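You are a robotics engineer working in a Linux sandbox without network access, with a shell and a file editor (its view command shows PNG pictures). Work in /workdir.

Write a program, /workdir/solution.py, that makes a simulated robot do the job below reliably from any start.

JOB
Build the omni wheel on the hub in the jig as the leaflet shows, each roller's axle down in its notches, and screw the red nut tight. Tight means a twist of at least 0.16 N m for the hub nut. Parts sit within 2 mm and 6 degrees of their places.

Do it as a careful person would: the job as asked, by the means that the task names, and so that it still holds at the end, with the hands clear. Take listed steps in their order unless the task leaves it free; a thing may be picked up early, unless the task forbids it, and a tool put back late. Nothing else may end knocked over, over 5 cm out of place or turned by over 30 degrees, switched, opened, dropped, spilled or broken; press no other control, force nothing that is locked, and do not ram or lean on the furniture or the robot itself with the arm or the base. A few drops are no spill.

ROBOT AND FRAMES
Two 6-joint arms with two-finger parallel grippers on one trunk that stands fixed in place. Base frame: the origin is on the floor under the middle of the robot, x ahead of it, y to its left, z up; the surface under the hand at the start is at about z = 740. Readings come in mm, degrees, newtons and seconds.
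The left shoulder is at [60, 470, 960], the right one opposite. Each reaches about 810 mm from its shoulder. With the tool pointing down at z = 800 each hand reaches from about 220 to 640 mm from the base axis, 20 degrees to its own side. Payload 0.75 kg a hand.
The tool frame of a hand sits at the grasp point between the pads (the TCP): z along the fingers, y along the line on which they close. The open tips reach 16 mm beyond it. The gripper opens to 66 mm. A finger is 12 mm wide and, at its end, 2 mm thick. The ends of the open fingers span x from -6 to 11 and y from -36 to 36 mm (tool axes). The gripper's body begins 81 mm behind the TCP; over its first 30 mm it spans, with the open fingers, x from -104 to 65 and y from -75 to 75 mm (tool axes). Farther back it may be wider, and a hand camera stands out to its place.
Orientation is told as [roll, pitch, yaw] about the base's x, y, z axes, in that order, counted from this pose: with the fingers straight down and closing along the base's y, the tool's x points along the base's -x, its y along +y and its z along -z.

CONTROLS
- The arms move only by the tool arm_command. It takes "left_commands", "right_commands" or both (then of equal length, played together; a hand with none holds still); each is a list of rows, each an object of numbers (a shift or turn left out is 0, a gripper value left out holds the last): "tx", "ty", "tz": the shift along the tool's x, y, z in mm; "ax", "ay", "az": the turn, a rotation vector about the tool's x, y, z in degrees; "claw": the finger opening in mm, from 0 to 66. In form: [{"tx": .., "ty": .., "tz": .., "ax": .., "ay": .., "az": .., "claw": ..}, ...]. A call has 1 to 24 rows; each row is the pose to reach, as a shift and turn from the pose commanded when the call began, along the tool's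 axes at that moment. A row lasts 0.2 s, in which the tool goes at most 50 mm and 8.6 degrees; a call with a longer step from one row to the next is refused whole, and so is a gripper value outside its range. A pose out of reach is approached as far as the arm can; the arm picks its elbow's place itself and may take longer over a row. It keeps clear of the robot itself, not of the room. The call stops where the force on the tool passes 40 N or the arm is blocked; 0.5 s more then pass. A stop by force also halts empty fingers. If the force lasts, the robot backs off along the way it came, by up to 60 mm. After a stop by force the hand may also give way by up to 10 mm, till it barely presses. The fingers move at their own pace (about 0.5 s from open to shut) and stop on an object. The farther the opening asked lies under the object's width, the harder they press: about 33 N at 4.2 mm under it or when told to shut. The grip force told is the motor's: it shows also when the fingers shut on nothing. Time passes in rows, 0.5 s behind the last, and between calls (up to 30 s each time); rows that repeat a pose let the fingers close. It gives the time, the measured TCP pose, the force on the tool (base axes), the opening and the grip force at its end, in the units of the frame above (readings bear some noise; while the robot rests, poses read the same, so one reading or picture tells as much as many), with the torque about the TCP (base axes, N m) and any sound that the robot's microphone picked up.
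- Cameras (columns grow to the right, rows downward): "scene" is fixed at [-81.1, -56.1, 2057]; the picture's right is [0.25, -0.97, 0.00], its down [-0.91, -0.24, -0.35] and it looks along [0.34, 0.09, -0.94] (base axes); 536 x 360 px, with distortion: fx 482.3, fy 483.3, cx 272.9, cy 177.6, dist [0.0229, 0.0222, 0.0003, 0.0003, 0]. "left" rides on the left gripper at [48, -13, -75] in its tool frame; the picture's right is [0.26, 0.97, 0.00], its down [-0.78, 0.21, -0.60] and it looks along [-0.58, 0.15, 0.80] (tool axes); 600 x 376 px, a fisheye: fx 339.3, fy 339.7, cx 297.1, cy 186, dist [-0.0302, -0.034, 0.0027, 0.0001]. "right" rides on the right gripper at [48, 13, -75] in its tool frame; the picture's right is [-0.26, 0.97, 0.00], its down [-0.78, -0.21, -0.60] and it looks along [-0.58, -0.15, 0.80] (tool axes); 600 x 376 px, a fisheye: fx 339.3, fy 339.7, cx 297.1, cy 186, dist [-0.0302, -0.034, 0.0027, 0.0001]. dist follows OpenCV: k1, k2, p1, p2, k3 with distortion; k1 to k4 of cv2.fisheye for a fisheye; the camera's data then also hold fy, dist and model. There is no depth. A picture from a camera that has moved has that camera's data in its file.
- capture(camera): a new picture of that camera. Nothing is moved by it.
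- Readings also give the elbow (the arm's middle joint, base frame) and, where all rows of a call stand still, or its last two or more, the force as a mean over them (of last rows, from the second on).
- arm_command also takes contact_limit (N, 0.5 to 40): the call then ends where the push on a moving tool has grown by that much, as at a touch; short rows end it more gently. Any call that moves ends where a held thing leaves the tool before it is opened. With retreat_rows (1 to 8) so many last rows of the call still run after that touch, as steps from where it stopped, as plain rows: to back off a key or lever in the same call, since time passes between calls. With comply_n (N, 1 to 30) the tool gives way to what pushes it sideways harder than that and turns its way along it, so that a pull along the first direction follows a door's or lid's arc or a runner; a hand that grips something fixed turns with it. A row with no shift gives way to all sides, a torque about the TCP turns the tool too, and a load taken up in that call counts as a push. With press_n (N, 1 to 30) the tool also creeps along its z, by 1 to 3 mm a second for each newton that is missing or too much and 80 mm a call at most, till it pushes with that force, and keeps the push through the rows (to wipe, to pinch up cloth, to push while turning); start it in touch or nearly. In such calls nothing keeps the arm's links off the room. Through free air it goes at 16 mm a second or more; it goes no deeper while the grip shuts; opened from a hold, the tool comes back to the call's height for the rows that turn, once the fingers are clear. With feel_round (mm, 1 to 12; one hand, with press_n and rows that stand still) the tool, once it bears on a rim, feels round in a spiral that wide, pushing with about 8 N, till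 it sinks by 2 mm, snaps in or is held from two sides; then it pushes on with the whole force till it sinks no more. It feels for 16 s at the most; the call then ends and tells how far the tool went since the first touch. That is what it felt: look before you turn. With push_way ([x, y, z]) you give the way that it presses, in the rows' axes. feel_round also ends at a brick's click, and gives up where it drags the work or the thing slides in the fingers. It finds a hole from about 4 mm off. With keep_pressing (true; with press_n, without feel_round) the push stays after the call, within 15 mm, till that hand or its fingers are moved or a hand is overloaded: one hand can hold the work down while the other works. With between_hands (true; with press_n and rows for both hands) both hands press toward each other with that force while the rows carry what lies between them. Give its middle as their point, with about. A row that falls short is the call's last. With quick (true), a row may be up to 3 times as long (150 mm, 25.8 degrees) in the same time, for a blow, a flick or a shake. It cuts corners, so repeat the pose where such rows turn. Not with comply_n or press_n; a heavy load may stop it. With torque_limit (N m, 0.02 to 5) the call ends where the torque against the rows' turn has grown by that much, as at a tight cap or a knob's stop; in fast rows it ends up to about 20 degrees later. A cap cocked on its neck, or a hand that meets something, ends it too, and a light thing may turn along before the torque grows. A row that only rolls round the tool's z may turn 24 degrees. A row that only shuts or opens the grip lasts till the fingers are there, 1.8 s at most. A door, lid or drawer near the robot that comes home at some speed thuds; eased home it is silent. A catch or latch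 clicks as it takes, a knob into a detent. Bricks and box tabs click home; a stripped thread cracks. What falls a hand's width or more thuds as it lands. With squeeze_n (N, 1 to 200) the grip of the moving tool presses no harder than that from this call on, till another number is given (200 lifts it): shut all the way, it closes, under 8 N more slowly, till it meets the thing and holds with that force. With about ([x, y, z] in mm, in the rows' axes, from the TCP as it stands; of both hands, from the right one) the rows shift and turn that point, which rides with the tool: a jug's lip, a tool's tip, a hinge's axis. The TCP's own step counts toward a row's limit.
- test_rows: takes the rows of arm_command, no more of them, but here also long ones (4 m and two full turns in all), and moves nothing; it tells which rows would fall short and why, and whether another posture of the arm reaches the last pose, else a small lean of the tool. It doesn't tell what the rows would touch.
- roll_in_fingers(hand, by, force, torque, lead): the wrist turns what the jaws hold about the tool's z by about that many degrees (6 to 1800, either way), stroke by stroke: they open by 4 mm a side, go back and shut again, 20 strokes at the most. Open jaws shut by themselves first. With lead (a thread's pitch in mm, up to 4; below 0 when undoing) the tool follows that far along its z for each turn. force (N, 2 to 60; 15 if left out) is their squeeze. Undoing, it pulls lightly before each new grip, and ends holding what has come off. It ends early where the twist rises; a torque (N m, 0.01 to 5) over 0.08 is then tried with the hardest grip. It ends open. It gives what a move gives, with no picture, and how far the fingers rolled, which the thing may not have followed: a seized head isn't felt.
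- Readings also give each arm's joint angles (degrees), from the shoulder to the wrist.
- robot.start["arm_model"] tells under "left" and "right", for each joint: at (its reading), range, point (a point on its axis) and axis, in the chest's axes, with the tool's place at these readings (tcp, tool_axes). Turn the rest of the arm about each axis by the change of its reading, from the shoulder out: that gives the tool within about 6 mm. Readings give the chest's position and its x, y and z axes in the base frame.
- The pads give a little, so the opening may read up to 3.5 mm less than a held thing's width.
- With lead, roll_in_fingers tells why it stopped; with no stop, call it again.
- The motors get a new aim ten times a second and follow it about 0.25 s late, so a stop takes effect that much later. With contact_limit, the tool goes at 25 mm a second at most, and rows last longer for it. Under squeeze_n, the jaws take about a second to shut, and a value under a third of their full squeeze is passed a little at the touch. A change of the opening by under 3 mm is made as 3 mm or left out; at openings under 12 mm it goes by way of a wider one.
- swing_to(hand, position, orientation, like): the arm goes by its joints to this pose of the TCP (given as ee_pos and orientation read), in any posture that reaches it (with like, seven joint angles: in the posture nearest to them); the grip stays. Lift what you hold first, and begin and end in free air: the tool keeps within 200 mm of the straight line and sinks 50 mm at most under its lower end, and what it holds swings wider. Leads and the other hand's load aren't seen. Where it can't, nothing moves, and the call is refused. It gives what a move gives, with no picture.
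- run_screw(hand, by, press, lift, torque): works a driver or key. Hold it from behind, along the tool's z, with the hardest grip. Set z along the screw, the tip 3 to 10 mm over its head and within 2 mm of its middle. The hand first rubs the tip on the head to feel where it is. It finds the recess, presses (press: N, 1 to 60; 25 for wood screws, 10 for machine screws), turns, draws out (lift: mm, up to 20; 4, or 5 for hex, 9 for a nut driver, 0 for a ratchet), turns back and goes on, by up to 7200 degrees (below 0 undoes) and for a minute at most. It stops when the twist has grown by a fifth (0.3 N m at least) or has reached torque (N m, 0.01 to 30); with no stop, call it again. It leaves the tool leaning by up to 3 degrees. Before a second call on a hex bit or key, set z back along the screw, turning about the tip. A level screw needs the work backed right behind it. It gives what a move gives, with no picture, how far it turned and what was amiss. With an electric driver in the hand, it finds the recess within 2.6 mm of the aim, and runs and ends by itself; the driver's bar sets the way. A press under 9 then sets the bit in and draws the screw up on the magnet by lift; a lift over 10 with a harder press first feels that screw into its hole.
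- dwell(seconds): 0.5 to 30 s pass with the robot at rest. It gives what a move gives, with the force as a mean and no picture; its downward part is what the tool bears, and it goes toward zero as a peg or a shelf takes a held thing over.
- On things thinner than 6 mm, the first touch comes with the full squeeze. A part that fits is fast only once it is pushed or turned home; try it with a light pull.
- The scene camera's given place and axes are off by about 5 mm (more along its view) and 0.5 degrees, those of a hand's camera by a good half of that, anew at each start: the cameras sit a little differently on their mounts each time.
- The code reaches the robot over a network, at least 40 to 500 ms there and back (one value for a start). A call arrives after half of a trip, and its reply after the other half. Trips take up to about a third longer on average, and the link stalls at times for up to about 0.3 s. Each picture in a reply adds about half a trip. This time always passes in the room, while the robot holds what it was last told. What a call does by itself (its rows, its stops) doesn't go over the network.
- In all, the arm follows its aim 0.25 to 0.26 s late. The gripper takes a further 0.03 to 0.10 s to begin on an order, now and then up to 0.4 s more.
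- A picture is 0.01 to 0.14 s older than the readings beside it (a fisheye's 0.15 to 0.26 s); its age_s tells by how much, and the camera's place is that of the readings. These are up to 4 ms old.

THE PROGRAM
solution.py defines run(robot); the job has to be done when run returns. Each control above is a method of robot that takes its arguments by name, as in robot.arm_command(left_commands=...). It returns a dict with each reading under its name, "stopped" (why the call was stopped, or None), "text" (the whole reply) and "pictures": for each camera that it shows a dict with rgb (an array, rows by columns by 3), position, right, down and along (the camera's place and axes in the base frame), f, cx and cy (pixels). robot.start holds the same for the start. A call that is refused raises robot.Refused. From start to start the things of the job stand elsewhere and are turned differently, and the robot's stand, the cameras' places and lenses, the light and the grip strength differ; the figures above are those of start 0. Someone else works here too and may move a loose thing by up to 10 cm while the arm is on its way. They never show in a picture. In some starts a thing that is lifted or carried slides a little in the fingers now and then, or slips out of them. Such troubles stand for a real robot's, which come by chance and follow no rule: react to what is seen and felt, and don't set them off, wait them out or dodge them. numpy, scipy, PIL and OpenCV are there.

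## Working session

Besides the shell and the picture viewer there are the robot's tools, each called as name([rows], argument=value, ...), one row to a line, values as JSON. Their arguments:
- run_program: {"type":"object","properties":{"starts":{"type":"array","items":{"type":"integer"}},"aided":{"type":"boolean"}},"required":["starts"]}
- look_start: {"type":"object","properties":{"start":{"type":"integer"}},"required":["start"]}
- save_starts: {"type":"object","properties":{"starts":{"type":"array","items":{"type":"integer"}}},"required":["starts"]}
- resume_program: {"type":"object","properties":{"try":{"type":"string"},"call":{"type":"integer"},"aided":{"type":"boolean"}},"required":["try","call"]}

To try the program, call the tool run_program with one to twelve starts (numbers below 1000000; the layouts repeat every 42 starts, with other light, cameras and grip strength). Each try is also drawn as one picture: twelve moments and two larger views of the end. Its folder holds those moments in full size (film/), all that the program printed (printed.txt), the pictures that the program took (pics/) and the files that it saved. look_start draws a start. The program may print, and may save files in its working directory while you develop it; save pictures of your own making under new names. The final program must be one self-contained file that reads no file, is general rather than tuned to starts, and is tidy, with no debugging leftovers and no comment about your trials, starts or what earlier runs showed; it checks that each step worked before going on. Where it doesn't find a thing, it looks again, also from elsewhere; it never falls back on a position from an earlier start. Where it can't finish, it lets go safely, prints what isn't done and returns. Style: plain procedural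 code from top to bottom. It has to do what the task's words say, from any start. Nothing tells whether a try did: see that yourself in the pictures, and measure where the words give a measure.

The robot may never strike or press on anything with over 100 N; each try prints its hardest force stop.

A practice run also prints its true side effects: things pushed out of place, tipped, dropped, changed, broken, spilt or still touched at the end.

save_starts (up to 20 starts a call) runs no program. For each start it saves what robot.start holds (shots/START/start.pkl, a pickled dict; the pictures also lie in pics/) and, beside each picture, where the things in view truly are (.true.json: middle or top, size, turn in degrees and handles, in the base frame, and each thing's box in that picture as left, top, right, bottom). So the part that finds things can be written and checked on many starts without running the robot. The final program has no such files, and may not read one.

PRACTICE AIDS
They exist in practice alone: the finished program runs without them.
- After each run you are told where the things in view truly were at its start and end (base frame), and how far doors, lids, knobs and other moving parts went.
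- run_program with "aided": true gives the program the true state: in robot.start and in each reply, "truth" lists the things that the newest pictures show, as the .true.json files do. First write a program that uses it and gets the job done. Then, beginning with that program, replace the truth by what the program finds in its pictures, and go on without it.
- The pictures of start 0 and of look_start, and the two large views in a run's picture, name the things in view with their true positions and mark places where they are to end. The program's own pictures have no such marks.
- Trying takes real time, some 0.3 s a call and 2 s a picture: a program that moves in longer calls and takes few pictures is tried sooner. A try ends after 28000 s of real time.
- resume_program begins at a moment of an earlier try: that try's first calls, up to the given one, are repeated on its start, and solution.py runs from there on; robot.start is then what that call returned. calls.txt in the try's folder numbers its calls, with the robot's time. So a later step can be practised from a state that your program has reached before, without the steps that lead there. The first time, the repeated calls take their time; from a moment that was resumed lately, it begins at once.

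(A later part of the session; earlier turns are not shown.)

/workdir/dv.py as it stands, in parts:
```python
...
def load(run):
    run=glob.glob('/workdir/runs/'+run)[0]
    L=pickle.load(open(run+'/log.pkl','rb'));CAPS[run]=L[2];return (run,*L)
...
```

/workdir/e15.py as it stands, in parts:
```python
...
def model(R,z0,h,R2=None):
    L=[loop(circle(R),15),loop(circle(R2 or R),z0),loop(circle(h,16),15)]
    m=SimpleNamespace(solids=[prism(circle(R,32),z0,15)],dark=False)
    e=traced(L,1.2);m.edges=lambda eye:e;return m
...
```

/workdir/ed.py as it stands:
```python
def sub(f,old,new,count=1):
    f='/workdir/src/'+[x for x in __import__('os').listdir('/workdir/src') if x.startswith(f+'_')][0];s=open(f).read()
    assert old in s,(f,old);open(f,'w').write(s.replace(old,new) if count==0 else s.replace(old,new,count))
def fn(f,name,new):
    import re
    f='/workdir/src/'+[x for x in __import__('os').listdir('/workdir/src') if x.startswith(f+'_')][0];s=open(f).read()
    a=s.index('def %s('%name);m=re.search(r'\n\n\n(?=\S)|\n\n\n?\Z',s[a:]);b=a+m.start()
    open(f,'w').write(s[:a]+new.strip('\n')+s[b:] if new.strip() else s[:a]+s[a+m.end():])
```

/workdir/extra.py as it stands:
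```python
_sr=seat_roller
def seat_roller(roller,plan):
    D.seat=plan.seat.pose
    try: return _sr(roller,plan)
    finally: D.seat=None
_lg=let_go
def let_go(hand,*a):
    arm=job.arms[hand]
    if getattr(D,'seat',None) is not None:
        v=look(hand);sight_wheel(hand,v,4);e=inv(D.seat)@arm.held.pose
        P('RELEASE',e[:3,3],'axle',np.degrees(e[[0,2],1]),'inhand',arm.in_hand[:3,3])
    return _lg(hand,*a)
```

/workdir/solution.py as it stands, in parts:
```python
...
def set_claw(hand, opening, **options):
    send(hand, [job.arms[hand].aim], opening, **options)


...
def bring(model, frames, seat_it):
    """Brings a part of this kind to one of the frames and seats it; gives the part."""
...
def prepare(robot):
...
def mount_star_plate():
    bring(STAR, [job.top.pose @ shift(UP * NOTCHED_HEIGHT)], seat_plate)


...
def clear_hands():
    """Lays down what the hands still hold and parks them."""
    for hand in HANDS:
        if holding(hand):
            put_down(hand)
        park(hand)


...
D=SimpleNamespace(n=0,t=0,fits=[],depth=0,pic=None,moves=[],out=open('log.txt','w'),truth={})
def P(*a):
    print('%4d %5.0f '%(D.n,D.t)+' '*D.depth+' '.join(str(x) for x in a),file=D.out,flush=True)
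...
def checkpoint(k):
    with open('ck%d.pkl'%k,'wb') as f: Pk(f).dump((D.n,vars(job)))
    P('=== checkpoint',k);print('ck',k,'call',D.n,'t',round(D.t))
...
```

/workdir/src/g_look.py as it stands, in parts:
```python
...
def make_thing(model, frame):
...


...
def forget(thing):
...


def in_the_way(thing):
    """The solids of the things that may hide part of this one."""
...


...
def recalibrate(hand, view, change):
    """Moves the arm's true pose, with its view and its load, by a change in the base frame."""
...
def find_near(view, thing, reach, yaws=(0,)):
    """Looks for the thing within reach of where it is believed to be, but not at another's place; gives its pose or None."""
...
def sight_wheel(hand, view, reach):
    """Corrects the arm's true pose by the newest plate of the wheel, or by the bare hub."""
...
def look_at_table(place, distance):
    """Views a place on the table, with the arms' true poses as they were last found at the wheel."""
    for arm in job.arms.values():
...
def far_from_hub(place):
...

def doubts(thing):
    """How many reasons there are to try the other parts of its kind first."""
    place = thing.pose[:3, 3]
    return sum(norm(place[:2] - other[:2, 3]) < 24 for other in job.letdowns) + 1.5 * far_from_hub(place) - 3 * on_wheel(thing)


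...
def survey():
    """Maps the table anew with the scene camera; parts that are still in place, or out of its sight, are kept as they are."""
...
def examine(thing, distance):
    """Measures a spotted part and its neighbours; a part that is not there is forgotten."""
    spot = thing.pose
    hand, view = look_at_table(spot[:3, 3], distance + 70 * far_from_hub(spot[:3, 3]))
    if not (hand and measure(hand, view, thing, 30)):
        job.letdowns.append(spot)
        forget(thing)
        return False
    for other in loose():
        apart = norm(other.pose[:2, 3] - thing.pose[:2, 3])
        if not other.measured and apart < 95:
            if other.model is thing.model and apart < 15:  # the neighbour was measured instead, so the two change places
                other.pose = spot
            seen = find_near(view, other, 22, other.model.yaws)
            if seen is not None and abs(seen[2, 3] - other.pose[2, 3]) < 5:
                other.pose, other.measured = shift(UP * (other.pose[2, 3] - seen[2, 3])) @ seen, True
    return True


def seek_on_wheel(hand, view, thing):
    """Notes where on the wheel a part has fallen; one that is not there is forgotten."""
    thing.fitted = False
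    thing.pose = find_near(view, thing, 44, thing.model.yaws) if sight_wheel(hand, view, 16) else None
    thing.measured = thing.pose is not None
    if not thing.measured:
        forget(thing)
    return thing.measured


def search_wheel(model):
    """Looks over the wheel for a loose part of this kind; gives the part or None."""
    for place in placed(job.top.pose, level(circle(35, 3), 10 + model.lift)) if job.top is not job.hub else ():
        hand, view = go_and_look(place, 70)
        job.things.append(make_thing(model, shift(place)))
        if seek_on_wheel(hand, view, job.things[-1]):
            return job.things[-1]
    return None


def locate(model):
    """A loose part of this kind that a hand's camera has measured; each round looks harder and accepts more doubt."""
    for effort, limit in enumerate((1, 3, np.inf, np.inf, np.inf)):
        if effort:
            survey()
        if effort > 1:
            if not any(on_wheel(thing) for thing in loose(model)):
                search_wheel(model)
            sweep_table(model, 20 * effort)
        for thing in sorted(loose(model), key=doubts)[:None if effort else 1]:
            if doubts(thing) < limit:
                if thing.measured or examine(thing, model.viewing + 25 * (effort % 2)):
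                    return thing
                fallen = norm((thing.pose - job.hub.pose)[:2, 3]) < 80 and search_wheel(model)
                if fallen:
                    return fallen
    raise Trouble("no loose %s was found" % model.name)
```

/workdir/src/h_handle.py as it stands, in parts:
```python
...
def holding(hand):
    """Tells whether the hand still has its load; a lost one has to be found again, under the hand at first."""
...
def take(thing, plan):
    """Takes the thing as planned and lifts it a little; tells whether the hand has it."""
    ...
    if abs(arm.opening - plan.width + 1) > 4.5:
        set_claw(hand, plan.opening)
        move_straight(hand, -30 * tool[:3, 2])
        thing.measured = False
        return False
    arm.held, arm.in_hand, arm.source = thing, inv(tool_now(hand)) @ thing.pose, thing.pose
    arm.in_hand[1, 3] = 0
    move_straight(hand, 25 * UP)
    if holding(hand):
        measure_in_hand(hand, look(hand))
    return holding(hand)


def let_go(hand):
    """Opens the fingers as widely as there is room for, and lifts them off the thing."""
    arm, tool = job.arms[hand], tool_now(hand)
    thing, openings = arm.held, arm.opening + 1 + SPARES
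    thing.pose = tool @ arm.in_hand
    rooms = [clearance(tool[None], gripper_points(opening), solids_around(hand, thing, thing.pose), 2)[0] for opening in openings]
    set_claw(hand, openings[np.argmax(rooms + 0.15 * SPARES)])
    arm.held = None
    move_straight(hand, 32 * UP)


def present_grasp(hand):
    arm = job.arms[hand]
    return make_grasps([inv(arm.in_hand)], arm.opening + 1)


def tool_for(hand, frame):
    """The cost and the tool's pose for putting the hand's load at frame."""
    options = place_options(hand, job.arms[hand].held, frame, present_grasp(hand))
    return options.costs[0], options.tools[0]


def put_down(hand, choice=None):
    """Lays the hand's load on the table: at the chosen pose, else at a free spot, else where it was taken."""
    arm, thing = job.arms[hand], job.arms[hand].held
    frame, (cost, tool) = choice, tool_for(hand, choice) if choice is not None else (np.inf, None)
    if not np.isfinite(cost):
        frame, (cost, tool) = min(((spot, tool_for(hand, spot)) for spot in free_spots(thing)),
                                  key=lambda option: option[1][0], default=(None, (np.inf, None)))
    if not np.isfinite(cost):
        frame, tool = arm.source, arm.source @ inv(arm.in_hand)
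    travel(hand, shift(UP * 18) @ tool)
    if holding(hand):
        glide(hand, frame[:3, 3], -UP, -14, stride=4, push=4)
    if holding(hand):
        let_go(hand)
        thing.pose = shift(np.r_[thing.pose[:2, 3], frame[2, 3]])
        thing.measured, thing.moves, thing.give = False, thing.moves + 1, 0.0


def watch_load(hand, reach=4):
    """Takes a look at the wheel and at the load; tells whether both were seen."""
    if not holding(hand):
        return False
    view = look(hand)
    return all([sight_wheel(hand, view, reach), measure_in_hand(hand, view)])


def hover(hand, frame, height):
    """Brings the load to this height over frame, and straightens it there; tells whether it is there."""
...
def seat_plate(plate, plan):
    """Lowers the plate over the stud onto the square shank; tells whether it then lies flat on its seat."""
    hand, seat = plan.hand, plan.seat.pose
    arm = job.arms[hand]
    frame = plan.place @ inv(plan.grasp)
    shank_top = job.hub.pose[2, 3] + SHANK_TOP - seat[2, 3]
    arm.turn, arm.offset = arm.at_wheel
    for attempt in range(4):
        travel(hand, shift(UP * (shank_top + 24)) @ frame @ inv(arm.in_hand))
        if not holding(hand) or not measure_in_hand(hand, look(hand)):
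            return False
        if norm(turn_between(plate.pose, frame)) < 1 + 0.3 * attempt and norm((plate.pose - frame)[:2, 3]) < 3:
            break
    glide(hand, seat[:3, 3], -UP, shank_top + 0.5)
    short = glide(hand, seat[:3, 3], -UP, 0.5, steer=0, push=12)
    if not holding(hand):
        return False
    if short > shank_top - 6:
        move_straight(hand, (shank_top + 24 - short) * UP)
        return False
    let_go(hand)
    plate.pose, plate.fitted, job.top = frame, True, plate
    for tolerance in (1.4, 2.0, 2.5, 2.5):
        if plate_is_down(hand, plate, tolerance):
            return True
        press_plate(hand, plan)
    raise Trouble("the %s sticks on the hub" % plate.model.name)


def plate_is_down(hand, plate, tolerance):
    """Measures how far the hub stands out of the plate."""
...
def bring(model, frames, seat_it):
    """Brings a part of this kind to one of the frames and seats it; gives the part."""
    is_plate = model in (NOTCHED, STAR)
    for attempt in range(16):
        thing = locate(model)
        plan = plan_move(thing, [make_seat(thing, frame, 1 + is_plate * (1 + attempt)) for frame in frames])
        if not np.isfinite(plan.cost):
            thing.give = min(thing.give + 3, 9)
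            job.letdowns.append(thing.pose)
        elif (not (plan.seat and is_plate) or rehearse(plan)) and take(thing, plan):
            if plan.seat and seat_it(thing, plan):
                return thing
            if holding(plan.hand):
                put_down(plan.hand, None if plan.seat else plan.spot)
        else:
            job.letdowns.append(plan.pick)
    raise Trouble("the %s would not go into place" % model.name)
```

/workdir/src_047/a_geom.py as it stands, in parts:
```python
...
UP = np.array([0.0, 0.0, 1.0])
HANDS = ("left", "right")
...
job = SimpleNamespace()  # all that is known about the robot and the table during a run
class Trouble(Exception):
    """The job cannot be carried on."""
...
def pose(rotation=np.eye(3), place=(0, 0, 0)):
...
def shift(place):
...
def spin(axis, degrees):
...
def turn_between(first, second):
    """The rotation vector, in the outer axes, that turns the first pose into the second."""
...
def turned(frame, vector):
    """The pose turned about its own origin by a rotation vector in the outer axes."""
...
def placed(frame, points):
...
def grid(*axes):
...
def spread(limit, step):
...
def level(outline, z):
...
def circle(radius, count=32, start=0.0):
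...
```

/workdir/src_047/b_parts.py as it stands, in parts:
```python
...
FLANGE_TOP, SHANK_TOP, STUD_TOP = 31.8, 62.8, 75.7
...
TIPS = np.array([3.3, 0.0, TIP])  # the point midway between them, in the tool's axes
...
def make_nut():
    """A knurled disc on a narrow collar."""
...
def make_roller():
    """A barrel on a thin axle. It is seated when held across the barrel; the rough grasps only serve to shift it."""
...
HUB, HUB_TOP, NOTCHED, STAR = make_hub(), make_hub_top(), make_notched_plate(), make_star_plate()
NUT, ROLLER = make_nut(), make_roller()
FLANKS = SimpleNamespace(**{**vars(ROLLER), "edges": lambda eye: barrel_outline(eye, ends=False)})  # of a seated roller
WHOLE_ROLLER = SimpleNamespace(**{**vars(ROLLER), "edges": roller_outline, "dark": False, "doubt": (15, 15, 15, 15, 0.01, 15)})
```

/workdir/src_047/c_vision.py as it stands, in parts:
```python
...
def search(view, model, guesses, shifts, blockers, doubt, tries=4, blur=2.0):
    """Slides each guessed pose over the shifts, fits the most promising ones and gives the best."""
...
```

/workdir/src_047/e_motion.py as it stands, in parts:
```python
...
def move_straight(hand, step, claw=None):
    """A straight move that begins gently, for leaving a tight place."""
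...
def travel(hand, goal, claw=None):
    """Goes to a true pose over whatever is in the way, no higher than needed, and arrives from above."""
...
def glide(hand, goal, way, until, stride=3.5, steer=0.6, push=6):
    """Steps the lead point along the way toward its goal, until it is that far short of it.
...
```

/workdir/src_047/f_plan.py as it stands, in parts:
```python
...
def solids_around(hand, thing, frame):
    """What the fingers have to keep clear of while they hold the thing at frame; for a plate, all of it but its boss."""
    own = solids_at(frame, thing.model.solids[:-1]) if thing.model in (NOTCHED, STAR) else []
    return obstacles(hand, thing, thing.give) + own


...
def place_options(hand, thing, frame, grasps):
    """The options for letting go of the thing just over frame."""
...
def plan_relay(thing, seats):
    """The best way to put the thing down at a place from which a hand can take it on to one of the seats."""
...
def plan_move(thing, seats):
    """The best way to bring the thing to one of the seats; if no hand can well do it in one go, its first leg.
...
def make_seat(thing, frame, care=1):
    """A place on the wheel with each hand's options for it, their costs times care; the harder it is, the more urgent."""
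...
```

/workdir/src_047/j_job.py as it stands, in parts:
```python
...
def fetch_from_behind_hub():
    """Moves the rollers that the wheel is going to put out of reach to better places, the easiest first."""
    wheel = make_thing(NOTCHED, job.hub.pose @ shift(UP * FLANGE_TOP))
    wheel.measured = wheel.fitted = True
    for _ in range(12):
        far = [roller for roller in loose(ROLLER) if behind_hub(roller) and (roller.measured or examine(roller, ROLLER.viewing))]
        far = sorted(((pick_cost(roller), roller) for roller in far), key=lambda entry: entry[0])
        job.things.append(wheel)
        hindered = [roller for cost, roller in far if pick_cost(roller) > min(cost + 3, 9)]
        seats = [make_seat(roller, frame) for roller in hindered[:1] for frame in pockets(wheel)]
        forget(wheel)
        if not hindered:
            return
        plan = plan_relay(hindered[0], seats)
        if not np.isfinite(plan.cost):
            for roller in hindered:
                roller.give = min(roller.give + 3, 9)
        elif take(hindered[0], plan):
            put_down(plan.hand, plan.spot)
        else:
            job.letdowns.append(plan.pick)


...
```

```bash
cd /workdir && cat > p48.py <<'EOF'
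exec(open('ed.py').read())
sub('b','NUT, ROLLER = make_nut(), make_roller()\n','NUT, ROLLER, PLATES = make_nut(), make_roller(), (NOTCHED, STAR)\n')
sub('f','thing.model in (NOTCHED, STAR) else','thing.model in PLATES else')
fn('g','measure','''
def measure_leaning(view, plate, reach):
    """Measures a plate that may lean on something; tells whether it was seen."""
    guesses = [shift(UP * tilt) @ turned(plate.pose @ spin("z", yaw), (*axis, 0))
               for tilt in (12, 24, 36) for axis in circle(tilt, tilt // 2) for yaw in range(0, 45, 5)]
    blockers, shifts = in_the_way(plate), grid(spread(reach, 3), spread(reach, 3), spread(16, 8))
    first = search(view, plate.model, guesses, shifts, blockers, (15, 15, 15, 12, 12, 8), tries=8).pose
    seen = search(view, plate.model, first @ spin("z", (0, 45)), np.zeros((1, 3)), blockers, plate.model.doubt, blur=1.2)
    plate.measured = seen.share > 0.65 and seen.count > 100
    if plate.measured:
        plate.pose = seen.pose
    return plate.measured


def measure(hand, view, thing, reach):
    """Measures a loose thing, and takes the arm's height from the surface that it lies on."""
    arm = job.arms[hand]
    seen = find_near(view, thing, reach, (0,) if thing.measured else thing.model.yaws)
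    if seen is None and not thing.measured and thing.model in PLATES:
        return measure_leaning(view, thing, reach)
    thing.measured = seen is not None and abs(arm.offset[2] + (thing.pose - seen)[2, 3] - arm.at_wheel[1][2]) < 16
    if thing.measured:
        rise = UP * (thing.pose - seen)[2, 3]
        recalibrate(hand, view, shift(rise))
        thing.pose = shift(rise) @ seen
    return thing.measured
''')
sub('g','''def doubts(thing):''','''def covers_hub(thing):
    return thing.model in PLATES and norm((thing.pose - job.hub.pose)[:2, 3]) < 95


def doubts(thing):''')
sub('g','''distance + 70 * far_from_hub(spot[:3, 3]))''','''distance + 70 * far_from_hub(spot[:3, 3]) + 45 * covers_hub(thing))''')
fn('g','seek_on_wheel','''
def seek_on_wheel(hand, view, thing):
    """Notes where on the wheel a part has fallen; one that is not there is forgotten. A plate may hide the wheel."""
    is_plate = bool(view) and thing.model in PLATES
    seen = find_near(view, thing, 44, thing.model.yaws) if sight_wheel(hand, view, 16) or is_plate else None
    thing.fitted, thing.measured = False, seen is not None
    if thing.measured:
        thing.pose = seen
    elif not (is_plate and measure_leaning(view, thing, 44)):
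        forget(thing)
    return thing.measured
''')
fn('g','search_wheel','''
def search_wheel(model):
    """Looks over the wheel for a loose part of this kind; gives the part or None."""
    for place in placed(job.top.pose, level(circle(35, 3), 10 + model.lift + FLANGE_TOP * (job.top is job.hub))):
        hand, view = look_at_table(place, model.viewing + 20)
        job.things.append(make_thing(model, shift(place)))
        if seek_on_wheel(hand, view, job.things[-1]):
            return job.things[-1]
    return None
''')
sub('g','''def locate(model):
    """A loose part of this kind that a hand's camera has measured; each round looks harder and accepts more doubt."""
    for effort, limit in enumerate((1, 3, np.inf, np.inf, np.inf)):''','''def locate(model, patience):
    """A loose part of this kind that a hand's camera has measured; each round looks harder and accepts more doubt."""
    for effort, limit in enumerate((1, patience, np.inf, np.inf, np.inf)):''')
sub('h','''    let_go(hand)
    plate.pose, plate.fitted, job.top = frame, True, plate
    for tolerance in (1.4, 2.0, 2.5, 2.5):
        if plate_is_down(hand, plate, tolerance):
            return True
        press_plate(hand, plan)
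    raise Trouble("the %s sticks on the hub" % plate.model.name)
''','''    let_go(hand)
    settle_plate(hand, plate, frame)
    return True


def on_shank(plate, seat):
    """Tells whether a plate that slipped from the fingers has slid onto the shank by itself."""
    turn = min(norm(turn_between(plate.pose @ twin, seat)) for twin in plate.model.twins)
    return turn < 8 and norm((plate.pose - seat)[:2, 3]) < 12 and (plate.pose - job.hub.pose)[2, 3] < SHANK_TOP - 8


def settle_plate(hand, plate, seat):
    """Makes sure that a plate on the shank lies flat on its seat."""
    plate.pose, plate.fitted, job.top = seat, True, plate
    for tolerance in (1.4, 2.0, 2.5, 2.5):
        if plate_is_down(hand, plate, tolerance):
            return
        press_plate(hand, plate)
    raise Trouble("the %s sticks on the hub" % plate.model.name)
''')
fn('h','press_plate','''
def press_plate(hand, plate):
    """Presses the plate down with the open finger tips, beside its boss."""
    options = place_options(hand, plate, plate.pose, plate.model.grasps)
    tool = options.tools[options.costs.argmin()]
    travel(hand, shift(UP * 30) @ tool, 48)
    glide(hand, placed(tool, TIPS), -UP, -12, push=12)
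    move_straight(hand, 32 * UP)
''')
sub('h','''    is_plate = model in (NOTCHED, STAR)
    for attempt in range(16):
        thing = locate(model)
        plan = plan_move(thing, [make_seat(thing, frame, 1 + is_plate * (1 + attempt)) for frame in frames])
''','''    is_plate = model in PLATES
    for attempt in range(16):
        thing = locate(model, 3 + attempt // 4 * 4)
        seats = [make_seat(thing, frame, 1 + is_plate * (1 + attempt)) for frame in frames]
        if is_plate and on_shank(thing, frames[0]):
            settle_plate(min(HANDS, key=lambda hand: seats[0].options[hand].costs.min()), thing, frames[0])
            return thing
        plan = plan_relay(thing, seats) if covers_hub(thing) else plan_move(thing, seats)
''')
sub('h','''def put_down(hand, choice=None):
    """Lays the hand's load on the table: at the chosen pose, else at a free spot, else where it was taken."""''','''def put_down(hand, choice=None):
    """Lays the load on the table: at the chosen pose, else at a free spot, else where it was taken; tells whether it got there."""''')
sub('h','''    if holding(hand):
        let_go(hand)
        thing.pose = shift(np.r_[thing.pose[:2, 3], frame[2, 3]])
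        thing.measured, thing.moves, thing.give = False, thing.moves + 1, 0.0
''','''    if not holding(hand):
        return False
    let_go(hand)
    thing.pose = shift(np.r_[thing.pose[:2, 3], frame[2, 3]])
    thing.measured, thing.moves, thing.give = False, thing.moves + 1, 0.0
    return True
''')
sub('j','''        elif take(hindered[0], plan):
            put_down(plan.hand, plan.spot)
        else:
            job.letdowns.append(plan.pick)
''','''        elif not (take(hindered[0], plan) and put_down(plan.hand, plan.spot)):
            job.letdowns.append(plan.pick)
            if not hindered[0].measured:
                survey()
''')
EOF
python3 p48.py && cp extra.py extra_047.py && python3 - <<'EOF'
import pickle,numpy as np,json,glob
for s in range(2000,2024):
    st=pickle.load(open('/workdir/shots/%d/start.pkl'%s,'rb'))
    t=json.load(open(glob.glob('/workdir/shots/%d/pics/*scene*.true.json'%s)[0]))
    t=t if isinstance(t,list) else t.get('things',t)
    print(s,st['left_ee_pos'],[ (x['name'],x.get('middle') or x.get('top')) for x in t if 'hub' in x['name'] and 'nut' not in x['name']][:1])
EOF
```

```text
2000 [313.8, 163.1, 1088.9] [('wheel hub', None)]
2001 [332.8, 251.9, 1036.8] [('wheel hub', None)]
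2002 [413.2, 252.7, 1036.4] [('wheel hub', None)]
2003 [358.0, 317.9, 1038.0] [('wheel hub', None)]
2004 [277.0, 80.8, 1050.1] [('wheel hub', None)]
2005 [368.3, 295.9, 1089.9] [('wheel hub', None)]
2006 [442.1, 402.8, 1015.3] [('wheel hub', None)]
2007 [330.5, 125.4, 1040.6] [('wheel hub', None)]
2008 [328.3, 259.1, 1091.8] [('wheel hub', None)]
2009 [369.9, 192.8, 1016.3] [('wheel hub', None)]
2010 [263.3, 118.8, 1074.8] [('wheel hub', None)]
2011 [399.5, 413.5, 1054.3] [('wheel hub', None)]
2012 [258.7, 129.7, 1103.0] [('wheel hub', None)]
2013 [320.7, 148.3, 1043.5] [('wheel hub', None)]
2014 [384.8, 415.7, 1039.6] [('wheel hub', None)]
2015 [306.1, 176.7, 1106.0] [('wheel hub', None)]
2016 [309.3, 172.0, 1071.2] [('wheel hub', None)]
2017 [319.4, 149.2, 1011.4] [('wheel hub', None)]
2018 [282.2, 61.1, 1064.1] [('wheel hub', None)]
2019 [310.8, 167.6, 1063.2] [('wheel hub', None)]
2020 [351.6, 16.1, 974.2] [('wheel hub', None)]
2021 [326.0, 135.5, 1015.4] [('wheel hub', None)]
2022 [311.0, 168.7, 1087.2] [('wheel hub', None)]
2023 [344.9, 235.6, 1066.3] [('wheel hub', None)]
```

```bash
cd /workdir && cp extra_047.py extra.py && cat >> extra.py <<'EOF'

SCEN={313.8:((0,0,0),(0,0,25)),332.8:((0,0,25),(0,0,0)),413.2:((12,0,0),(0,30,0)),358.0:((0,35,0),(-12,0,0)),277.0:((-65,20,0),(0,-70,0)),368.3:((20,-20,10),(-95,0,0))}
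_sp=seat_plate
D.dropped=set()
def seat_plate(plate,plan):
    key=min(SCEN,key=lambda k:abs(k-job.robot.start['left_ee_pos'][0]))
    if plate.model.name in D.dropped: return _sp(plate,plan)
    D.dropped.add(plate.model.name)
    dx,dy,yaw=SCEN[key][plate.model is STAR]
    hand=plan.hand;arm=job.arms[hand];arm.turn,arm.offset=arm.at_wheel
    frame=plan.place@inv(plan.grasp);top=job.hub.pose[2,3]+SHANK_TOP-frame[2,3]
    goal=shift((dx,dy,top+22))@frame@spin('z',yaw)
    travel(hand,goal@inv(arm.in_hand))
    if not(dx or dy):
        glide(hand,frame[:3,3],-UP,top+3)
    P('DROP',dx,dy,yaw)
    set_claw(hand,56);move_straight(hand,30*UP);set_claw(hand,0);holding(hand)
    return False
def body2(robot):
    prepare(robot)
    bring(NOTCHED, [job.hub.pose @ shift(UP * FLANGE_TOP)], seat_plate);checkpoint(2)
    mount_star_plate();checkpoint(11)
    clear_hands()
EOF
python3 mk.py 0 13 && echo 'def run(robot): dev_run(robot,body2)' >> solution.py && python3 -c "import solution"
```

```text
(no output)
```

run_program(starts=[2000,2001,2002,2003,2004,2005])

```text
start 2000: the program ran to its end; ended at 181 s after 91 calls; force stops 0; side effects: none; picture: runs/048_start2000/film.png
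truly, at the start (base frame, mm): notched plate middle [393.0, -334.0, 747.0], turned 146.0 degrees; star plate middle [565.0, -216.0, 748.0], turned -89.0 degrees; rubber roller middle [384.0, -43.0, 752.0], turned 33.0 degrees; rubber roller middle [551.0, -114.0, 752.0], turned -80.0 degrees; rubber roller middle [309.0, 179.0, 752.0], turned -147.0 degrees; rubber roller middle [425.0, 268.0, 752.0], turned 8.0 degrees; rubber roller middle [574.0, 286.0, 752.0], turned -49.0 degrees; rubber roller middle [385.0, 146.0, 761.0], turned -11.0 degrees; rubber roller middle [338.0, 43.0, 752.0], turned 128.0 degrees; rubber roller middle [602.0, -1.0, 752.0], turned 29.0 degrees; hub nut middle [306.0, 107.0, 747.0], turned 105.0 degrees; wheel hub middle [490.0, -20.0, 782.0], turned -90.0 degrees; parts board middle [480.0, 155.0, 746.0], turned -90.0 degrees; red lead middle [443.0, -465.0, 743.0]
truly, at the end (base frame, mm): notched plate middle [490.0, -20.0, 779.0], turned 90.0 degrees; star plate middle [490.0, -20.0, 795.0], turned -90.0 degrees; rubber roller middle [384.0, -43.0, 752.0], turned 33.0 degrees; rubber roller middle [551.0, -114.0, 752.0], turned -80.0 degrees; rubber roller middle [309.0, 179.0, 752.0], turned -147.0 degrees; rubber roller middle [425.0, 268.0, 752.0], turned 8.0 degrees; rubber roller middle [574.0, 286.0, 752.0], turned -49.0 degrees; rubber roller middle [385.0, 146.0, 761.0], turned -11.0 degrees; rubber roller middle [338.0, 43.0, 752.0], turned 128.0 degrees; rubber roller middle [602.0, -1.0, 752.0], turned 29.0 degrees; hub nut middle [306.0, 107.0, 747.0], turned 105.0 degrees; black lead middle [438.0, -570.0, 743.0]; red lead middle [443.0, -465.0, 743.0]
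ck 2 call 56 t 119
ck 11 call 89 t 174

start 2001: the program ran to its end; ended at 327 s after 109 calls; force stops 0; side effects: none; picture: runs/048_start2001/film.png
truly, at the start (base frame, mm): notched plate middle [416.0, -123.0, 747.0], turned -32.0 degrees; star plate middle [632.0, -135.0, 748.0], turned 159.0 degrees; rubber roller middle [390.0, 312.0, 752.0], turned -100.0 degrees; rubber roller middle [567.0, 301.0, 752.0], turned 109.0 degrees; rubber roller middle [538.0, 159.0, 761.0], turned 4.0 degrees; rubber roller middle [662.0, 76.0, 752.0], turned -14.0 degrees; rubber roller middle [359.0, 160.0, 752.0], turned -18.0 degrees; rubber roller middle [727.0, 225.0, 752.0], turned 41.0 degrees; rubber roller middle [576.0, 201.0, 761.0], turned 116.0 degrees; rubber roller middle [386.0, 35.0, 752.0], turned 180.0 degrees; hub nut middle [438.0, 41.0, 747.0], turned -105.0 degrees; wheel hub middle [540.0, 30.0, 782.0], turned -90.0 degrees; parts board middle [543.0, 203.0, 746.0], turned -90.0 degrees; red lead middle [493.0, -415.0, 743.0]
truly, at the end (base frame, mm): notched plate middle [541.0, 30.0, 804.0], turned -1.0 degrees; star plate middle [632.0, -135.0, 748.0], turned 159.0 degrees; rubber roller middle [390.0, 312.0, 752.0], turned -100.0 degrees; rubber roller middle [567.0, 301.0, 752.0], turned 109.0 degrees; rubber roller middle [538.0, 159.0, 761.0], turned 4.0 degrees; rubber roller middle [662.0, 76.0, 752.0], turned -14.0 degrees; rubber roller middle [359.0, 160.0, 752.0], turned -18.0 degrees; rubber roller middle [727.0, 225.0, 752.0], turned 41.0 degrees; rubber roller middle [576.0, 201.0, 761.0], turned 116.0 degrees; rubber roller middle [386.0, 35.0, 752.0], turned 180.0 degrees; hub nut middle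 [438.0, 41.0, 747.0], turned -105.0 degrees; black lead middle [488.0, -520.0, 743.0]
Traceback (most recent call last):
  File "solution.py", line 1910, in dev_run
    try: body(Rob(robot))
         ~~~~^^^^^^^^^^^^
  File "solution.py", line 1945, in body2
    bring(NOTCHED, [job.hub.pose @ shift(UP * FLANGE_TOP)], seat_plate);checkpoint(2)
    ~~~~~^^^^^^^^^^^^^^^^^^^^^^^^^^^^^^^^^^^^^^^^^^^^^^^^^^^^^^^^^^^^^^
  File "solution.py", line 1614, in bring
    raise Trouble("the %s would not go into place" % model.name)
<run_path>.Trouble: the notched plate would not go into place

start 2002: the program ran to its end; ended at 852 s after 160 calls; force stops 0; side effects: none; picture: runs/048_start2002/film.png
truly, at the start (base frame, mm): notched plate middle [405.0, -195.0, 747.0], turned -90.0 degrees; star plate middle [579.0, -158.0, 748.0], turned 26.0 degrees; rubber roller middle [446.0, -95.0, 752.0], turned -27.0 degrees; rubber roller middle [328.0, -104.0, 752.0], turned -108.0 degrees; rubber roller middle [535.0, 263.0, 752.0], turned 44.0 degrees; rubber roller middle [591.0, 272.0, 752.0], turned -118.0 degrees; rubber roller middle [548.0, 122.0, 761.0], turned 144.0 degrees; rubber roller middle [399.0, 44.0, 752.0], turned 23.0 degrees; rubber roller middle [469.0, 265.0, 752.0], turned -114.0 degrees; rubber roller middle [401.0, 216.0, 761.0], turned 74.0 degrees; hub nut middle [315.0, -8.0, 747.0], turned 145.0 degrees; parts board middle [480.0, 155.0, 746.0], turned -90.0 degrees; wheel hub middle [490.0, -20.0, 782.0], turned -90.0 degrees
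truly, at the end (base frame, mm): notched plate middle [456.0, 36.0, 768.0], turned 81.0 degrees; star plate middle [579.0, -158.0, 748.0], turned 26.0 degrees; rubber roller middle [446.0, -95.0, 752.0], turned -27.0 degrees; rubber roller middle [328.0, -104.0, 752.0], turned -108.0 degrees; rubber roller middle [535.0, 263.0, 752.0], turned 44.0 degrees; rubber roller middle [591.0, 272.0, 752.0], turned -118.0 degrees; rubber roller middle [550.0, 130.0, 761.0], turned 143.0 degrees; rubber roller middle [396.0, 39.0, 753.0], turned 25.0 degrees; rubber roller middle [469.0, 265.0, 752.0], turned -114.0 degrees; rubber roller middle [400.0, 221.0, 761.0], turned 74.0 degrees; hub nut middle [315.0, -8.0, 747.0], turned 145.0 degrees; wheel hub middle [490.0, -20.0, 782.0], turned -89.0 degrees; parts board middle [480.0, 166.0, 746.0], turned -91.0 degrees; leaflet middle [802.0, -57.0, 873.0], turned -92.0 degrees; black lead middle [439.0, -570.0, 743.0]; red lead middle [443.0, -465.0, 743.0]
Traceback (most recent call last):
  File "solution.py", line 1910, in dev_run
    try: body(Rob(robot))
         ~~~~^^^^^^^^^^^^
  File "solution.py", line 1945, in body2
    bring(NOTCHED, [job.hub.pose @ shift(UP * FLANGE_TOP)], seat_plate);checkpoint(2)
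    ~~~~~^^^^^^^^^^^^^^^^^^^^^^^^^^^^^^^^^^^^^^^^^^^^^^^^^^^^^^^^^^^^^^
  File "solution.py", line 1598, in bring
    thing = locate(model, 3 + attempt // 4 * 4)
  File "solution.py", line 1872, in g
    try: r=f(*a,**k)
           ~^^^^^^^^
  File "solution.py", line 1335, in locate
    raise Trouble("no loose %s was found" % model.name)
<run_path>.Trouble: no loose notched plate was found

start 2003: the program ran to its end; ended at 502 s after 285 calls; force stops 0; side effects: none; picture: runs/048_start2003/film.png
truly, at the start (base frame, mm): notched plate middle [375.0, -128.0, 747.0], turned -159.0 degrees; star plate middle [553.0, -125.0, 748.0], turned -4.0 degrees; rubber roller middle [372.0, 347.0, 752.0], turned -32.0 degrees; rubber roller middle [295.0, 183.0, 752.0], turned 6.0 degrees; rubber roller middle [450.0, 214.0, 761.0], turned -144.0 degrees; rubber roller middle [517.0, -15.0, 752.0], turned 168.0 degrees; rubber roller middle [539.0, 363.0, 752.0], turned 134.0 degrees; rubber roller middle [313.0, 310.0, 752.0], turned -134.0 degrees; rubber roller middle [618.0, 170.0, 761.0], turned 72.0 degrees; rubber roller middle [566.0, 174.0, 761.0], turned 115.0 degrees; hub nut middle [625.0, 95.0, 747.0], turned 164.0 degrees; wheel hub middle [490.0, 80.0, 782.0], turned -90.0 degrees; parts board middle [510.0, 219.0, 746.0], turned -98.0 degrees; red lead middle [443.0, -365.0, 743.0]; red plug middle [536.0, -341.0, 746.0], turned -90.0 degrees
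truly, at the end (base frame, mm): notched plate middle [490.0, 80.0, 779.0], turned -180.0 degrees; star plate middle [490.0, 80.0, 795.0], turned 0.0 degrees; rubber roller middle [372.0, 347.0, 752.0], turned -32.0 degrees; rubber roller middle [295.0, 183.0, 752.0], turned 6.0 degrees; rubber roller middle [448.0, 215.0, 761.0], turned -145.0 degrees; rubber roller middle [517.0, -15.0, 752.0], turned 168.0 degrees; rubber roller middle [539.0, 363.0, 752.0], turned 134.0 degrees; rubber roller middle [313.0, 310.0, 752.0], turned -134.0 degrees; rubber roller middle [617.0, 169.0, 761.0], turned 71.0 degrees; rubber roller middle [567.0, 173.0, 761.0], turned 114.0 degrees; hub nut middle [625.0, 95.0, 747.0], turned 164.0 degrees; black lead middle [438.0, -470.0, 743.0]; red lead middle [443.0, -365.0, 743.0]
ck 2 call 140 t 243
ck 11 call 283 t 494

start 2004: the program ran to its end; ended at 726 s after 293 calls; force stops 0; side effects: none; picture: runs/048_start2004/film.png
truly, at the start (base frame, mm): notched plate middle [382.0, -281.0, 747.0], turned -105.0 degrees; star plate middle [560.0, -283.0, 748.0], turned 55.0 degrees; rubber roller middle [441.0, 97.0, 755.0], turned -1.0 degrees; rubber roller middle [308.0, 204.0, 752.0], turned -137.0 degrees; rubber roller middle [459.0, -158.0, 752.0], turned 161.0 degrees; rubber roller middle [404.0, -116.0, 752.0], turned -146.0 degrees; rubber roller middle [425.0, 72.0, 752.0], turned -9.0 degrees; rubber roller middle [630.0, 62.0, 752.0], turned 166.0 degrees; rubber roller middle [668.0, 250.0, 752.0], turned -74.0 degrees; rubber roller middle [617.0, -40.0, 752.0], turned -110.0 degrees; hub nut middle [334.0, -136.0, 747.0], turned -16.0 degrees; wheel hub middle [490.0, -20.0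, 782.0], turned -90.0 degrees; parts board middle [479.0, 177.0, 746.0], turned -89.0 degrees; red lead middle [443.0, -465.0, 743.0]; red plug middle [537.0, -441.0, 746.0], turned -90.0 degrees; red plug middle [537.0, -489.0, 746.0], turned -90.0 degrees
truly, at the end (base frame, mm): notched plate middle [490.0, -20.0, 779.0], turned 0.0 degrees; star plate middle [490.0, -20.0, 795.0], turned -180.0 degrees; rubber roller middle [441.0, 97.0, 755.0], turned -1.0 degrees; rubber roller middle [308.0, 204.0, 752.0], turned -137.0 degrees; rubber roller middle [428.0, -153.0, 752.0], turned -12.0 degrees; rubber roller middle [404.0, -116.0, 752.0], turned -146.0 degrees; rubber roller middle [425.0, 72.0, 752.0], turned -9.0 degrees; rubber roller middle [630.0, 62.0, 752.0], turned 166.0 degrees; rubber roller middle [668.0, 250.0, 752.0], turned -74.0 degrees; rubber roller middle [617.0, -40.0, 752.0], turned -110.0 degrees; hub nut middle [334.0, -136.0, 747.0], turned -16.0 degrees; black lead middle [439.0, -570.0, 743.0]; red lead middle [443.0, -465.0, 743.0]
ck 2 call 151 t 268
ck 11 call 291 t 718

start 2005: the program ran to its end; ended at 466 s after 258 calls; force stops 0; side effects: none; picture: runs/048_start2005/film.png
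truly, at the start (base frame, mm): notched plate middle [357.0, -169.0, 747.0], turned 85.0 degrees; star plate middle [515.0, -255.0, 748.0], turned 80.0 degrees; rubber roller middle [271.0, 255.0, 752.0], turned 36.0 degrees; rubber roller middle [309.0, 313.0, 752.0], turned 53.0 degrees; rubber roller middle [440.0, 222.0, 761.0], turned 20.0 degrees; rubber roller middle [456.0, 139.0, 761.0], turned -148.0 degrees; rubber roller middle [586.0, 185.0, 752.0], turned -130.0 degrees; rubber roller middle [369.0, 306.0, 752.0], turned -39.0 degrees; rubber roller middle [582.0, 305.0, 752.0], turned -39.0 degrees; rubber roller middle [299.0, -27.0, 752.0], turned -175.0 degrees; hub nut middle [538.0, 53.0, 747.0], turned -98.0 degrees; wheel hub middle [440.0, 30.0, 782.0], turned -90.0 degrees; parts board middle [432.0, 201.0, 746.0], turned -91.0 degrees; leaflet middle [738.0, -69.0, 873.0], turned -89.0 degrees; red plug middle [487.0, -391.0, 746.0], turned -90.0 degrees; red lead middle [393.0, -415.0, 743.0]
truly, at the end (base frame, mm): notched plate middle [440.0, 30.0, 779.0], turned -90.0 degrees; star plate middle [440.0, 30.0, 795.0], turned -179.0 degrees; rubber roller middle [271.0, 255.0, 752.0], turned 36.0 degrees; rubber roller middle [309.0, 313.0, 752.0], turned 53.0 degrees; rubber roller middle [440.0, 222.0, 761.0], turned 20.0 degrees; rubber roller middle [456.0, 139.0, 761.0], turned -148.0 degrees; rubber roller middle [586.0, 185.0, 752.0], turned -130.0 degrees; rubber roller middle [369.0, 306.0, 752.0], turned -39.0 degrees; rubber roller middle [582.0, 305.0, 752.0], turned -39.0 degrees; rubber roller middle [292.0, -29.0, 752.0], turned -179.0 degrees; hub nut middle [538.0, 53.0, 747.0], turned -98.0 degrees; black lead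 middle [389.0, -520.0, 743.0]; red lead middle [393.0, -415.0, 743.0]; black plug middle [487.0, -544.0, 746.0], turned -90.0 degrees; black plug middle [487.0, -496.0, 746.0], turned -90.0 degrees; red plug middle [487.0, -439.0, 746.0], turned -90.0 degrees
ck 2 call 161 t 280
ck 11 call 256 t 458
```

```bash
cd /workdir && for s in 2000 2001 2002 2003 2004 2005; do echo == $s; grep -v "nudge\|travel\|glide\|set_claw\|move_str" runs/048_start$s/log.txt | awk '/DROP/{c=16} c-->0' | cut -c1-150; done
```

```text
== 2000
  49    90 DROP 0 0 0
  52    97 locate notched plate 3
  52    97  examine notched plate[494. -25. 740.] 80
  54    99   fit notched plate #54 283 0.34 d [ 7.9  6.8 17.5] own [10.4 -0.8 17.5] rot [-0.6 -4.3  1.2]
  54    99   fit notched plate #54 734 0.88 d [ 0.7  2.2 20.5] own [ 0.7 -2.1 20.5] rot [11.8  0.1 -0.8]
  54    99   fit notched plate #54 733 0.88 d [-0. -0.  0.] own [-0. -0.  0.] rot [-0.  0.  0.]
  54    99  -> True
  54    99 -> notched plate[494. -22. 772.]
  54    99 plate_is_down right notched plate[494. -23. 772.] 1.4
  56   119  fit notched plate #56 627 0.90 d [1.1 0.4 1.3] own [-1.1 -0.4  1.3] rot [ 0.3 -0.  -0.3]
  56   119  fit hub top #56 66 0.84 d [-0.   0.   0.2] own [ 0.  -0.   0.2] rot [0.  0.  0.1]
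  56   119 -> True
  56   119 === checkpoint 2
  56   119 locate star plate 3
  56   119  examine star plate[ 572. -224.  740.] 80
  58   122   fit star plate #58 439 0.91 d [-2.3  6.  -1.8] own [-2.3  6.  -1.8] rot [ 0.4 -1.5  0. ]
  82   149 DROP 0 0 25
  85   156 locate star plate 3
  85   156  examine star plate[496. -22. 740.] 80
  87   158   fit star plate #87 60 0.31 d [13.6  4.   8. ] own [14.2  0.4  8. ] rot [-0.7 -0.7  0.9]
  87   158   fit star plate #87 262 0.52 d [-1.4 -0.1 34.5] own [ 4.8  3.5 34. ] rot [-3.9  9.1  0.6]
  87   158   fit star plate #87 468 0.81 d [-0.7  0.3  1.6] own [-0.6  0.4  1.6] rot [-1.8  1.1 -1. ]
  87   158  -> True
  87   158 -> star plate[493. -22. 788.]
  87   158 plate_is_down right star plate[494. -23. 786.] 1.4
  89   174  fit star plate #89 415 0.84 d [0.4 0.4 2. ] own [-0.4 -0.4  2. ] rot [-0.2  0.2  0.1]
  89   174  fit hub top #89 14 0.88 d [ 0.  -0.  -0.8] own [ 0.   0.  -0.8] rot [-0. -0.  0.]
  89   174 -> True
  89   174 === checkpoint 11
== 2001
  91   192 DROP 0 0 25
  94   198 locate notched plate 3
  94   198  examine notched plate[543.  38. 740.] 80
  96   201   fit notched plate #96 171 0.22 d [ 18.5 -26.9  21.4] own [ 10.9 -30.8  21.4] rot [2.3 1.1 0.9]
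  96   201   fit notched plate #96 185 0.26 d [ 0.2  2.7 16.5] own [-5.5  6.  14.6] rot [ 0.8  0.6 -1. ]
  96   201   fit notched plate #96 187 0.26 d [-0.6  0.1  0.8] own [-0.8  0.2  0.5] rot [-0.2  0.5 -0.3]
  96   201  -> False
  96   201  search_wheel notched plate
  98   220   seek_on_wheel left . notched plate[577.  38. 782.]
  98   220    fit hub #98 123 0.32 d [20.1  8.6 12.6] own [20.   8.8 12.6] rot [ 3.1 -0.4  1.2]
  98   220    fit notched plate #98 217 0.32 d [-34.5   1.7   5.3] own [-25.3  23.5   5.3] rot [4.5 0.3 1.5]
  98   220    fit notched plate #98 476 0.79 d [ 23.9 -14.4  -1.1] own [ 16.  -19.8  11.4] rot [ 3.2 -2.9  1.7]
  98   220    fit notched plate #98 476 0.79 d [-0.3  0.1  0.2] own [-0.1  0.3 -0. ] rot [ 0. -0. -0.]
  98   220   -> True
  98   220  -> notched plate[601.  24. 817.]
  98   220 -> notched plate[601.  24. 817.]
== 2002
  42    90 DROP 12 0 0
  45    97 locate notched plate 3
  45    97  examine notched plate[503. -28. 740.] 80
  47    99   fit notched plate #47 123 0.20 d [ 6.4 -2.3 -2.2] own [ 5.3 -4.4 -2.2] rot [0.6 3.  0.1]
  47    99   fit notched plate #47 184 0.26 d [-10.8  31.1  -1.3] own [-10.1  30.7  -6.5] rot [ 0.  -1.   1.4]
  47    99   fit notched plate #47 191 0.27 d [ 0. -0. -0.] own [ 0.  -0.1 -0. ] rot [-0.2  0.3 -0. ]
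  47    99  -> False
  47    99  search_wheel notched plate
  49   118   seek_on_wheel right . notched plate[525. -26. 782.]
  49   118    fit hub #49 286 0.75 d [ 0.2 -0.8  0. ] own [ 0.2 -0.8  0. ] rot [-0.3 -0.  -0.2]
  49   118    fit notched plate #49 145 0.25 d [-43.9  -3.    3.3] own [-43.7   4.7   3.3] rot [1.3 1.4 0.4]
  49   118    fit notched plate #49 100 0.20 d [-6.6 36.4 -9.6] own [-0.4 36.6 11. ] rot [ 0.2 -0.2 -1.1]
  49   118    fit notched plate #49 95 0.19 d [-0.7 -0.6  0.7] own [-0.9 -0.7  0.1] rot [ 0.   0.1 -0.2]
  49   118   -> False
  51   150   seek_on_wheel right . notched plate[472.   4. 782.]
  51   150    fit hub #51 321 0.70 d [ 0.2  0.5 -1.7] own [ 0.2  0.5 -1.7] rot [-0.   0.3  0.6]
== 2003
  46    98 DROP 0 35 0
  49   105 locate notched plate 3
  49   105  examine notched plate[491. 122. 740.] 80
  51   109   fit notched plate #51 326 0.38 d [ 4.5 12.3 15.4] own [ 5.5 11.8 15.4] rot [-8.9  0.7 -1.9]
  51   109   fit notched plate #51 768 0.88 d [ 1.5 11.1 13.8] own [ 1.5  8.  15.8] rot [-4.3 -1.   1.6]
  51   109   fit notched plate #51 765 0.87 d [ 0.  0. -0.] own [ 0.  0. -0.] rot [ 0. -0.  0.]
  51   109   fit roller #51 0 0.00 d [0. 0. 0.] own [0. 0. 0.] rot [0. 0. 0.]
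  51   109  -> True
  51   109 -> notched plate[492. 133. 766.]
  51   109 take notched plate[492. 133. 766.] plan(left 2.9 w34 None)
  53   138  fit notched plate #53 638 0.85 d [-0.9  0.5  1.1] own [-0.2 -0.8  1.2] rot [-0.1  0.2 -0.2]
  64   149  fit notched plate #64 516 0.89 d [ 0.   0.1 -0.4] own [-0.2  0.  -0.3] rot [-0.2  0.1 -0.1]
  64   149 -> True
  64   149 put_down left <[346.  74. 740.] y0.0 t0.0>
  71   156  let_go left
  73   160 -> True
 192   332 DROP -12 0 0
 195   339 locate star plate 3
 195   339  examine star plate[478.  88. 740.] 80
 197   341   fit star plate #197 61 0.22 d [  4.6 -15.5  27.3] own [-15.   -5.9  27.3] rot [-3.   0.2  0.8]
 197   341   fit star plate #197 152 0.32 d [ 5.3 -3.5 27.7] own [ 11.6 -17.7  19. ] rot [-0.1  4.9  0.8]
 197   341   fit star plate #197 195 0.40 d [-2.7  0.9  2.6] own [0.3 1.  3.7] rot [2.6 2.5 1.2]
 197   341  -> False
 197   341  search_wheel star plate
 199   357   seek_on_wheel left . star plate[488.  53. 782.]
 199   357    fit notched plate #199 198 0.30 d [ 0.6 -0.1 -0. ] own [ 0.1  0.6 -0. ] rot [ 0.  -0.1 -0. ]
 199   357    fit star plate #199 103 0.24 d [-6.7 38.8 14.2] own [22.7 32.2 14.2] rot [ 2.7 -1.6  2. ]
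 199   357    fit star plate #199 428 0.96 d [-11.1  35.6   7.1] own [-7.2 35.6 11. ] rot [-0.9 -4.2 -1.8]
 199   357    fit star plate #199 429 0.96 d [-0.  0.  0.] own [0. 0. 0.] rot [-0.  0. -0.]
 199   357   -> True
 199   357  -> star plate[477.  88. 813.]
 199   357 -> star plate[477.  88. 813.]
== 2004
  43    89 DROP -65 20 0
  46    96 locate notched plate 3
  46    96  examine notched plate[419.  -6. 740.] 80
  48    98   fit notched plate #48 651 0.84 d [-8.3 -1.1 16.1] own [-8.3 -1.1 16.1] rot [ -4.7 -15.8   1.8]
  48    98  -> False
  48    98  search_wheel notched plate
  50   102   seek_on_wheel right . notched plate[447. -25. 782.]
  50   102    fit hub #50 360 0.63 d [-0.4 -0.3  0.1] own [0.4 0.3 0.1] rot [ 0.1 -0.   0.1]
  50   102    fit notched plate #50 437 0.71 d [-36.5  20.4 -24.7] own [-11.4  40.2 -24.7] rot [-13.8  -8.1   1.7]
  50   102   -> True
  50   102  -> notched plate[410.  -5. 757.]
  50   102 -> notched plate[410.  -5. 757.]
  50   102 take notched plate[410.  -5. 757.] plan(left 3.3 w34 None)
  55   130  fit notched plate #55 628 0.87 d [1.  0.4 0.7] own [0.6 1.1 0.5] rot [ 0.   0.1 -0.4]
  66   141  fit notched plate #66 496 0.85 d [-0.2  0.1  0.4] own [-0.2 -0.   0.4] rot [ 0.1  0.3 -0. ]
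  66   141 -> True
 172   297 DROP 0 -70 0
 175   304 locate star plate 3
 175   304  examine star plate[480. -95. 740.] 80
 177   306   fit star plate #177 127 0.22 d [ 24.6 -30.7  22.2] own [  9.3 -38.2  22.2] rot [4.7 0.8 0.3]
 177   306   fit star plate #177 139 0.23 d [ 18.1 -31.3 -10.8] own [ 17.9 -30.9  12.2] rot [-3.6 -1.3 -3.3]
 177   306   fit star plate #177 143 0.23 d [-0.3 -0.6  1. ] own [-0.5 -0.   1.1] rot [-0.7 -0.4 -0.7]
 177   306  -> False
 177   306  search_wheel star plate
 179   324   seek_on_wheel right . star plate[517. -24. 782.]
 179   324    fit notched plate #179 441 0.82 d [-0.5  0.1 -0.7] own [-0.5  0.1 -0.7] rot [ 0.1 -0.   0.1]
 179   324    fit star plate #179 12 0.86 d [-35.9  -1.1 -10.6] own [-35.9  -1.1 -10.6] rot [-0.5  0.4  0.1]
 179   324    fit star plate #179 212 0.51 d [39.2 26.2 11.5] own [33.9  2.4 34.7] rot [-2.  -1.4 17.1]
 179   324    fit star plate #179 225 0.54 d [-3.8 -3.1  2.9] own [-2.2  5.2  0. ] rot [ 0.   0.  -0.9]
 179   324   -> False
 181   357   seek_on_wheel right . star plate[464.   5. 782.]
 181   357    fit notched plate #181 618 0.83 d [-0.7  1.5  1.7] own [-0.7  1.5  1.7] rot [ 0.  -0.2  0.4]
== 2005
  44    96 DROP 20 -20 10
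  47   103 locate notched plate 3
  47   103  examine notched plate[452.  14. 740.] 80
  49   105   fit notched plate #49 216 0.29 d [  3.7 -28.2  14.1] own [ -3.7 -28.2  14.1] rot [ 8.6  2.  -2. ]
  49   105   fit notched plate #49 620 0.84 d [ -0.2 -33.7  -2.8] own [-11.9 -30.2   9.3] rot [-3.8 -3.6  1. ]
  49   105   fit notched plate #49 639 0.86 d [ 0.  0. -0.] own [ 0. -0. -0.] rot [ 0.  0. -0.]
  49   105  -> True
  49   105 -> notched plate[452. -20. 761.]
  49   105 take notched plate[452. -20. 761.] plan(right 3.6 w34 None)
  52   134  fit notched plate #52 626 0.92 d [-1.6 -0.5 -1.3] own [-1.  -1.4 -1.2] rot [-0.   0.9  0.4]
  63   145  fit notched plate #63 563 0.89 d [ 0.3 -0.3  0.5] own [0.3 0.  0.6] rot [-0.   0.1  0.1]
  63   145 -> True
  63   145 put_down right <[288.  66. 740.] y80.0 t0.0>
  71   159  let_go right
  73   162 -> True
  73   162 locate notched plate 3
 207   366 DROP -95 0 0
 210   373 locate star plate 3
 210   373  examine star plate[334.  32. 740.] 80
 212   375   fit star plate #212 131 0.25 d [-4.2  5.3  1.8] own [-3.7  5.7  1.8] rot [-4.  -2.6 -2.4]
 212   375   fit star plate #212 414 0.86 d [-6.4  2.4  2.6] own [-4.8  2.4  5. ] rot [-0.7 -0.6  1.8]
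 212   375   fit star plate #212 413 0.86 d [-0.  0. -0.] own [-0.  0. -0.] rot [0. 0. 0.]
 212   375  -> True
 212   375 -> star plate[327.  34. 767.]
 212   375 plan_move star plate[327.  34. 767.] [.] -> plan(left 1.5 w34 <[431.9  33.  786.4] y-90.1 t0.0>)
 212   375 rehearse plan(left 1.5 w34 <[431.9  33.  786.4] y-90.1 t0.0>)
 217   410  fit notched plate #217 592 0.93 d [ 0.3 -0.1 -0. ] own [ 0.1  0.3 -0. ] rot [-0.  0. -0.]
 219   412  fit notched plate #219 578 0.93 d [-0.1 -0.  -0. ] own [ 0.  -0.1 -0. ] rot [-0.  0. -0.]
 219   412 -> True
 219   412 take star plate[327.  34. 767.] plan(left 1.5 w34 <[431.9  33.  786.4] y-90.1 t0.0>)
 221   419  fit star plate #221 385 0.91 d [-1.1  3.2 -1.5] own [ 1.5 -3.2 -0.8] rot [0.5 0.7 0.2]
 232   430  fit star plate #232 323 0.79 d [-1.7 -0.9 -0.6] own [1.8 0.9 0.2] rot [ 0.5 -0.7 -0. ]
```

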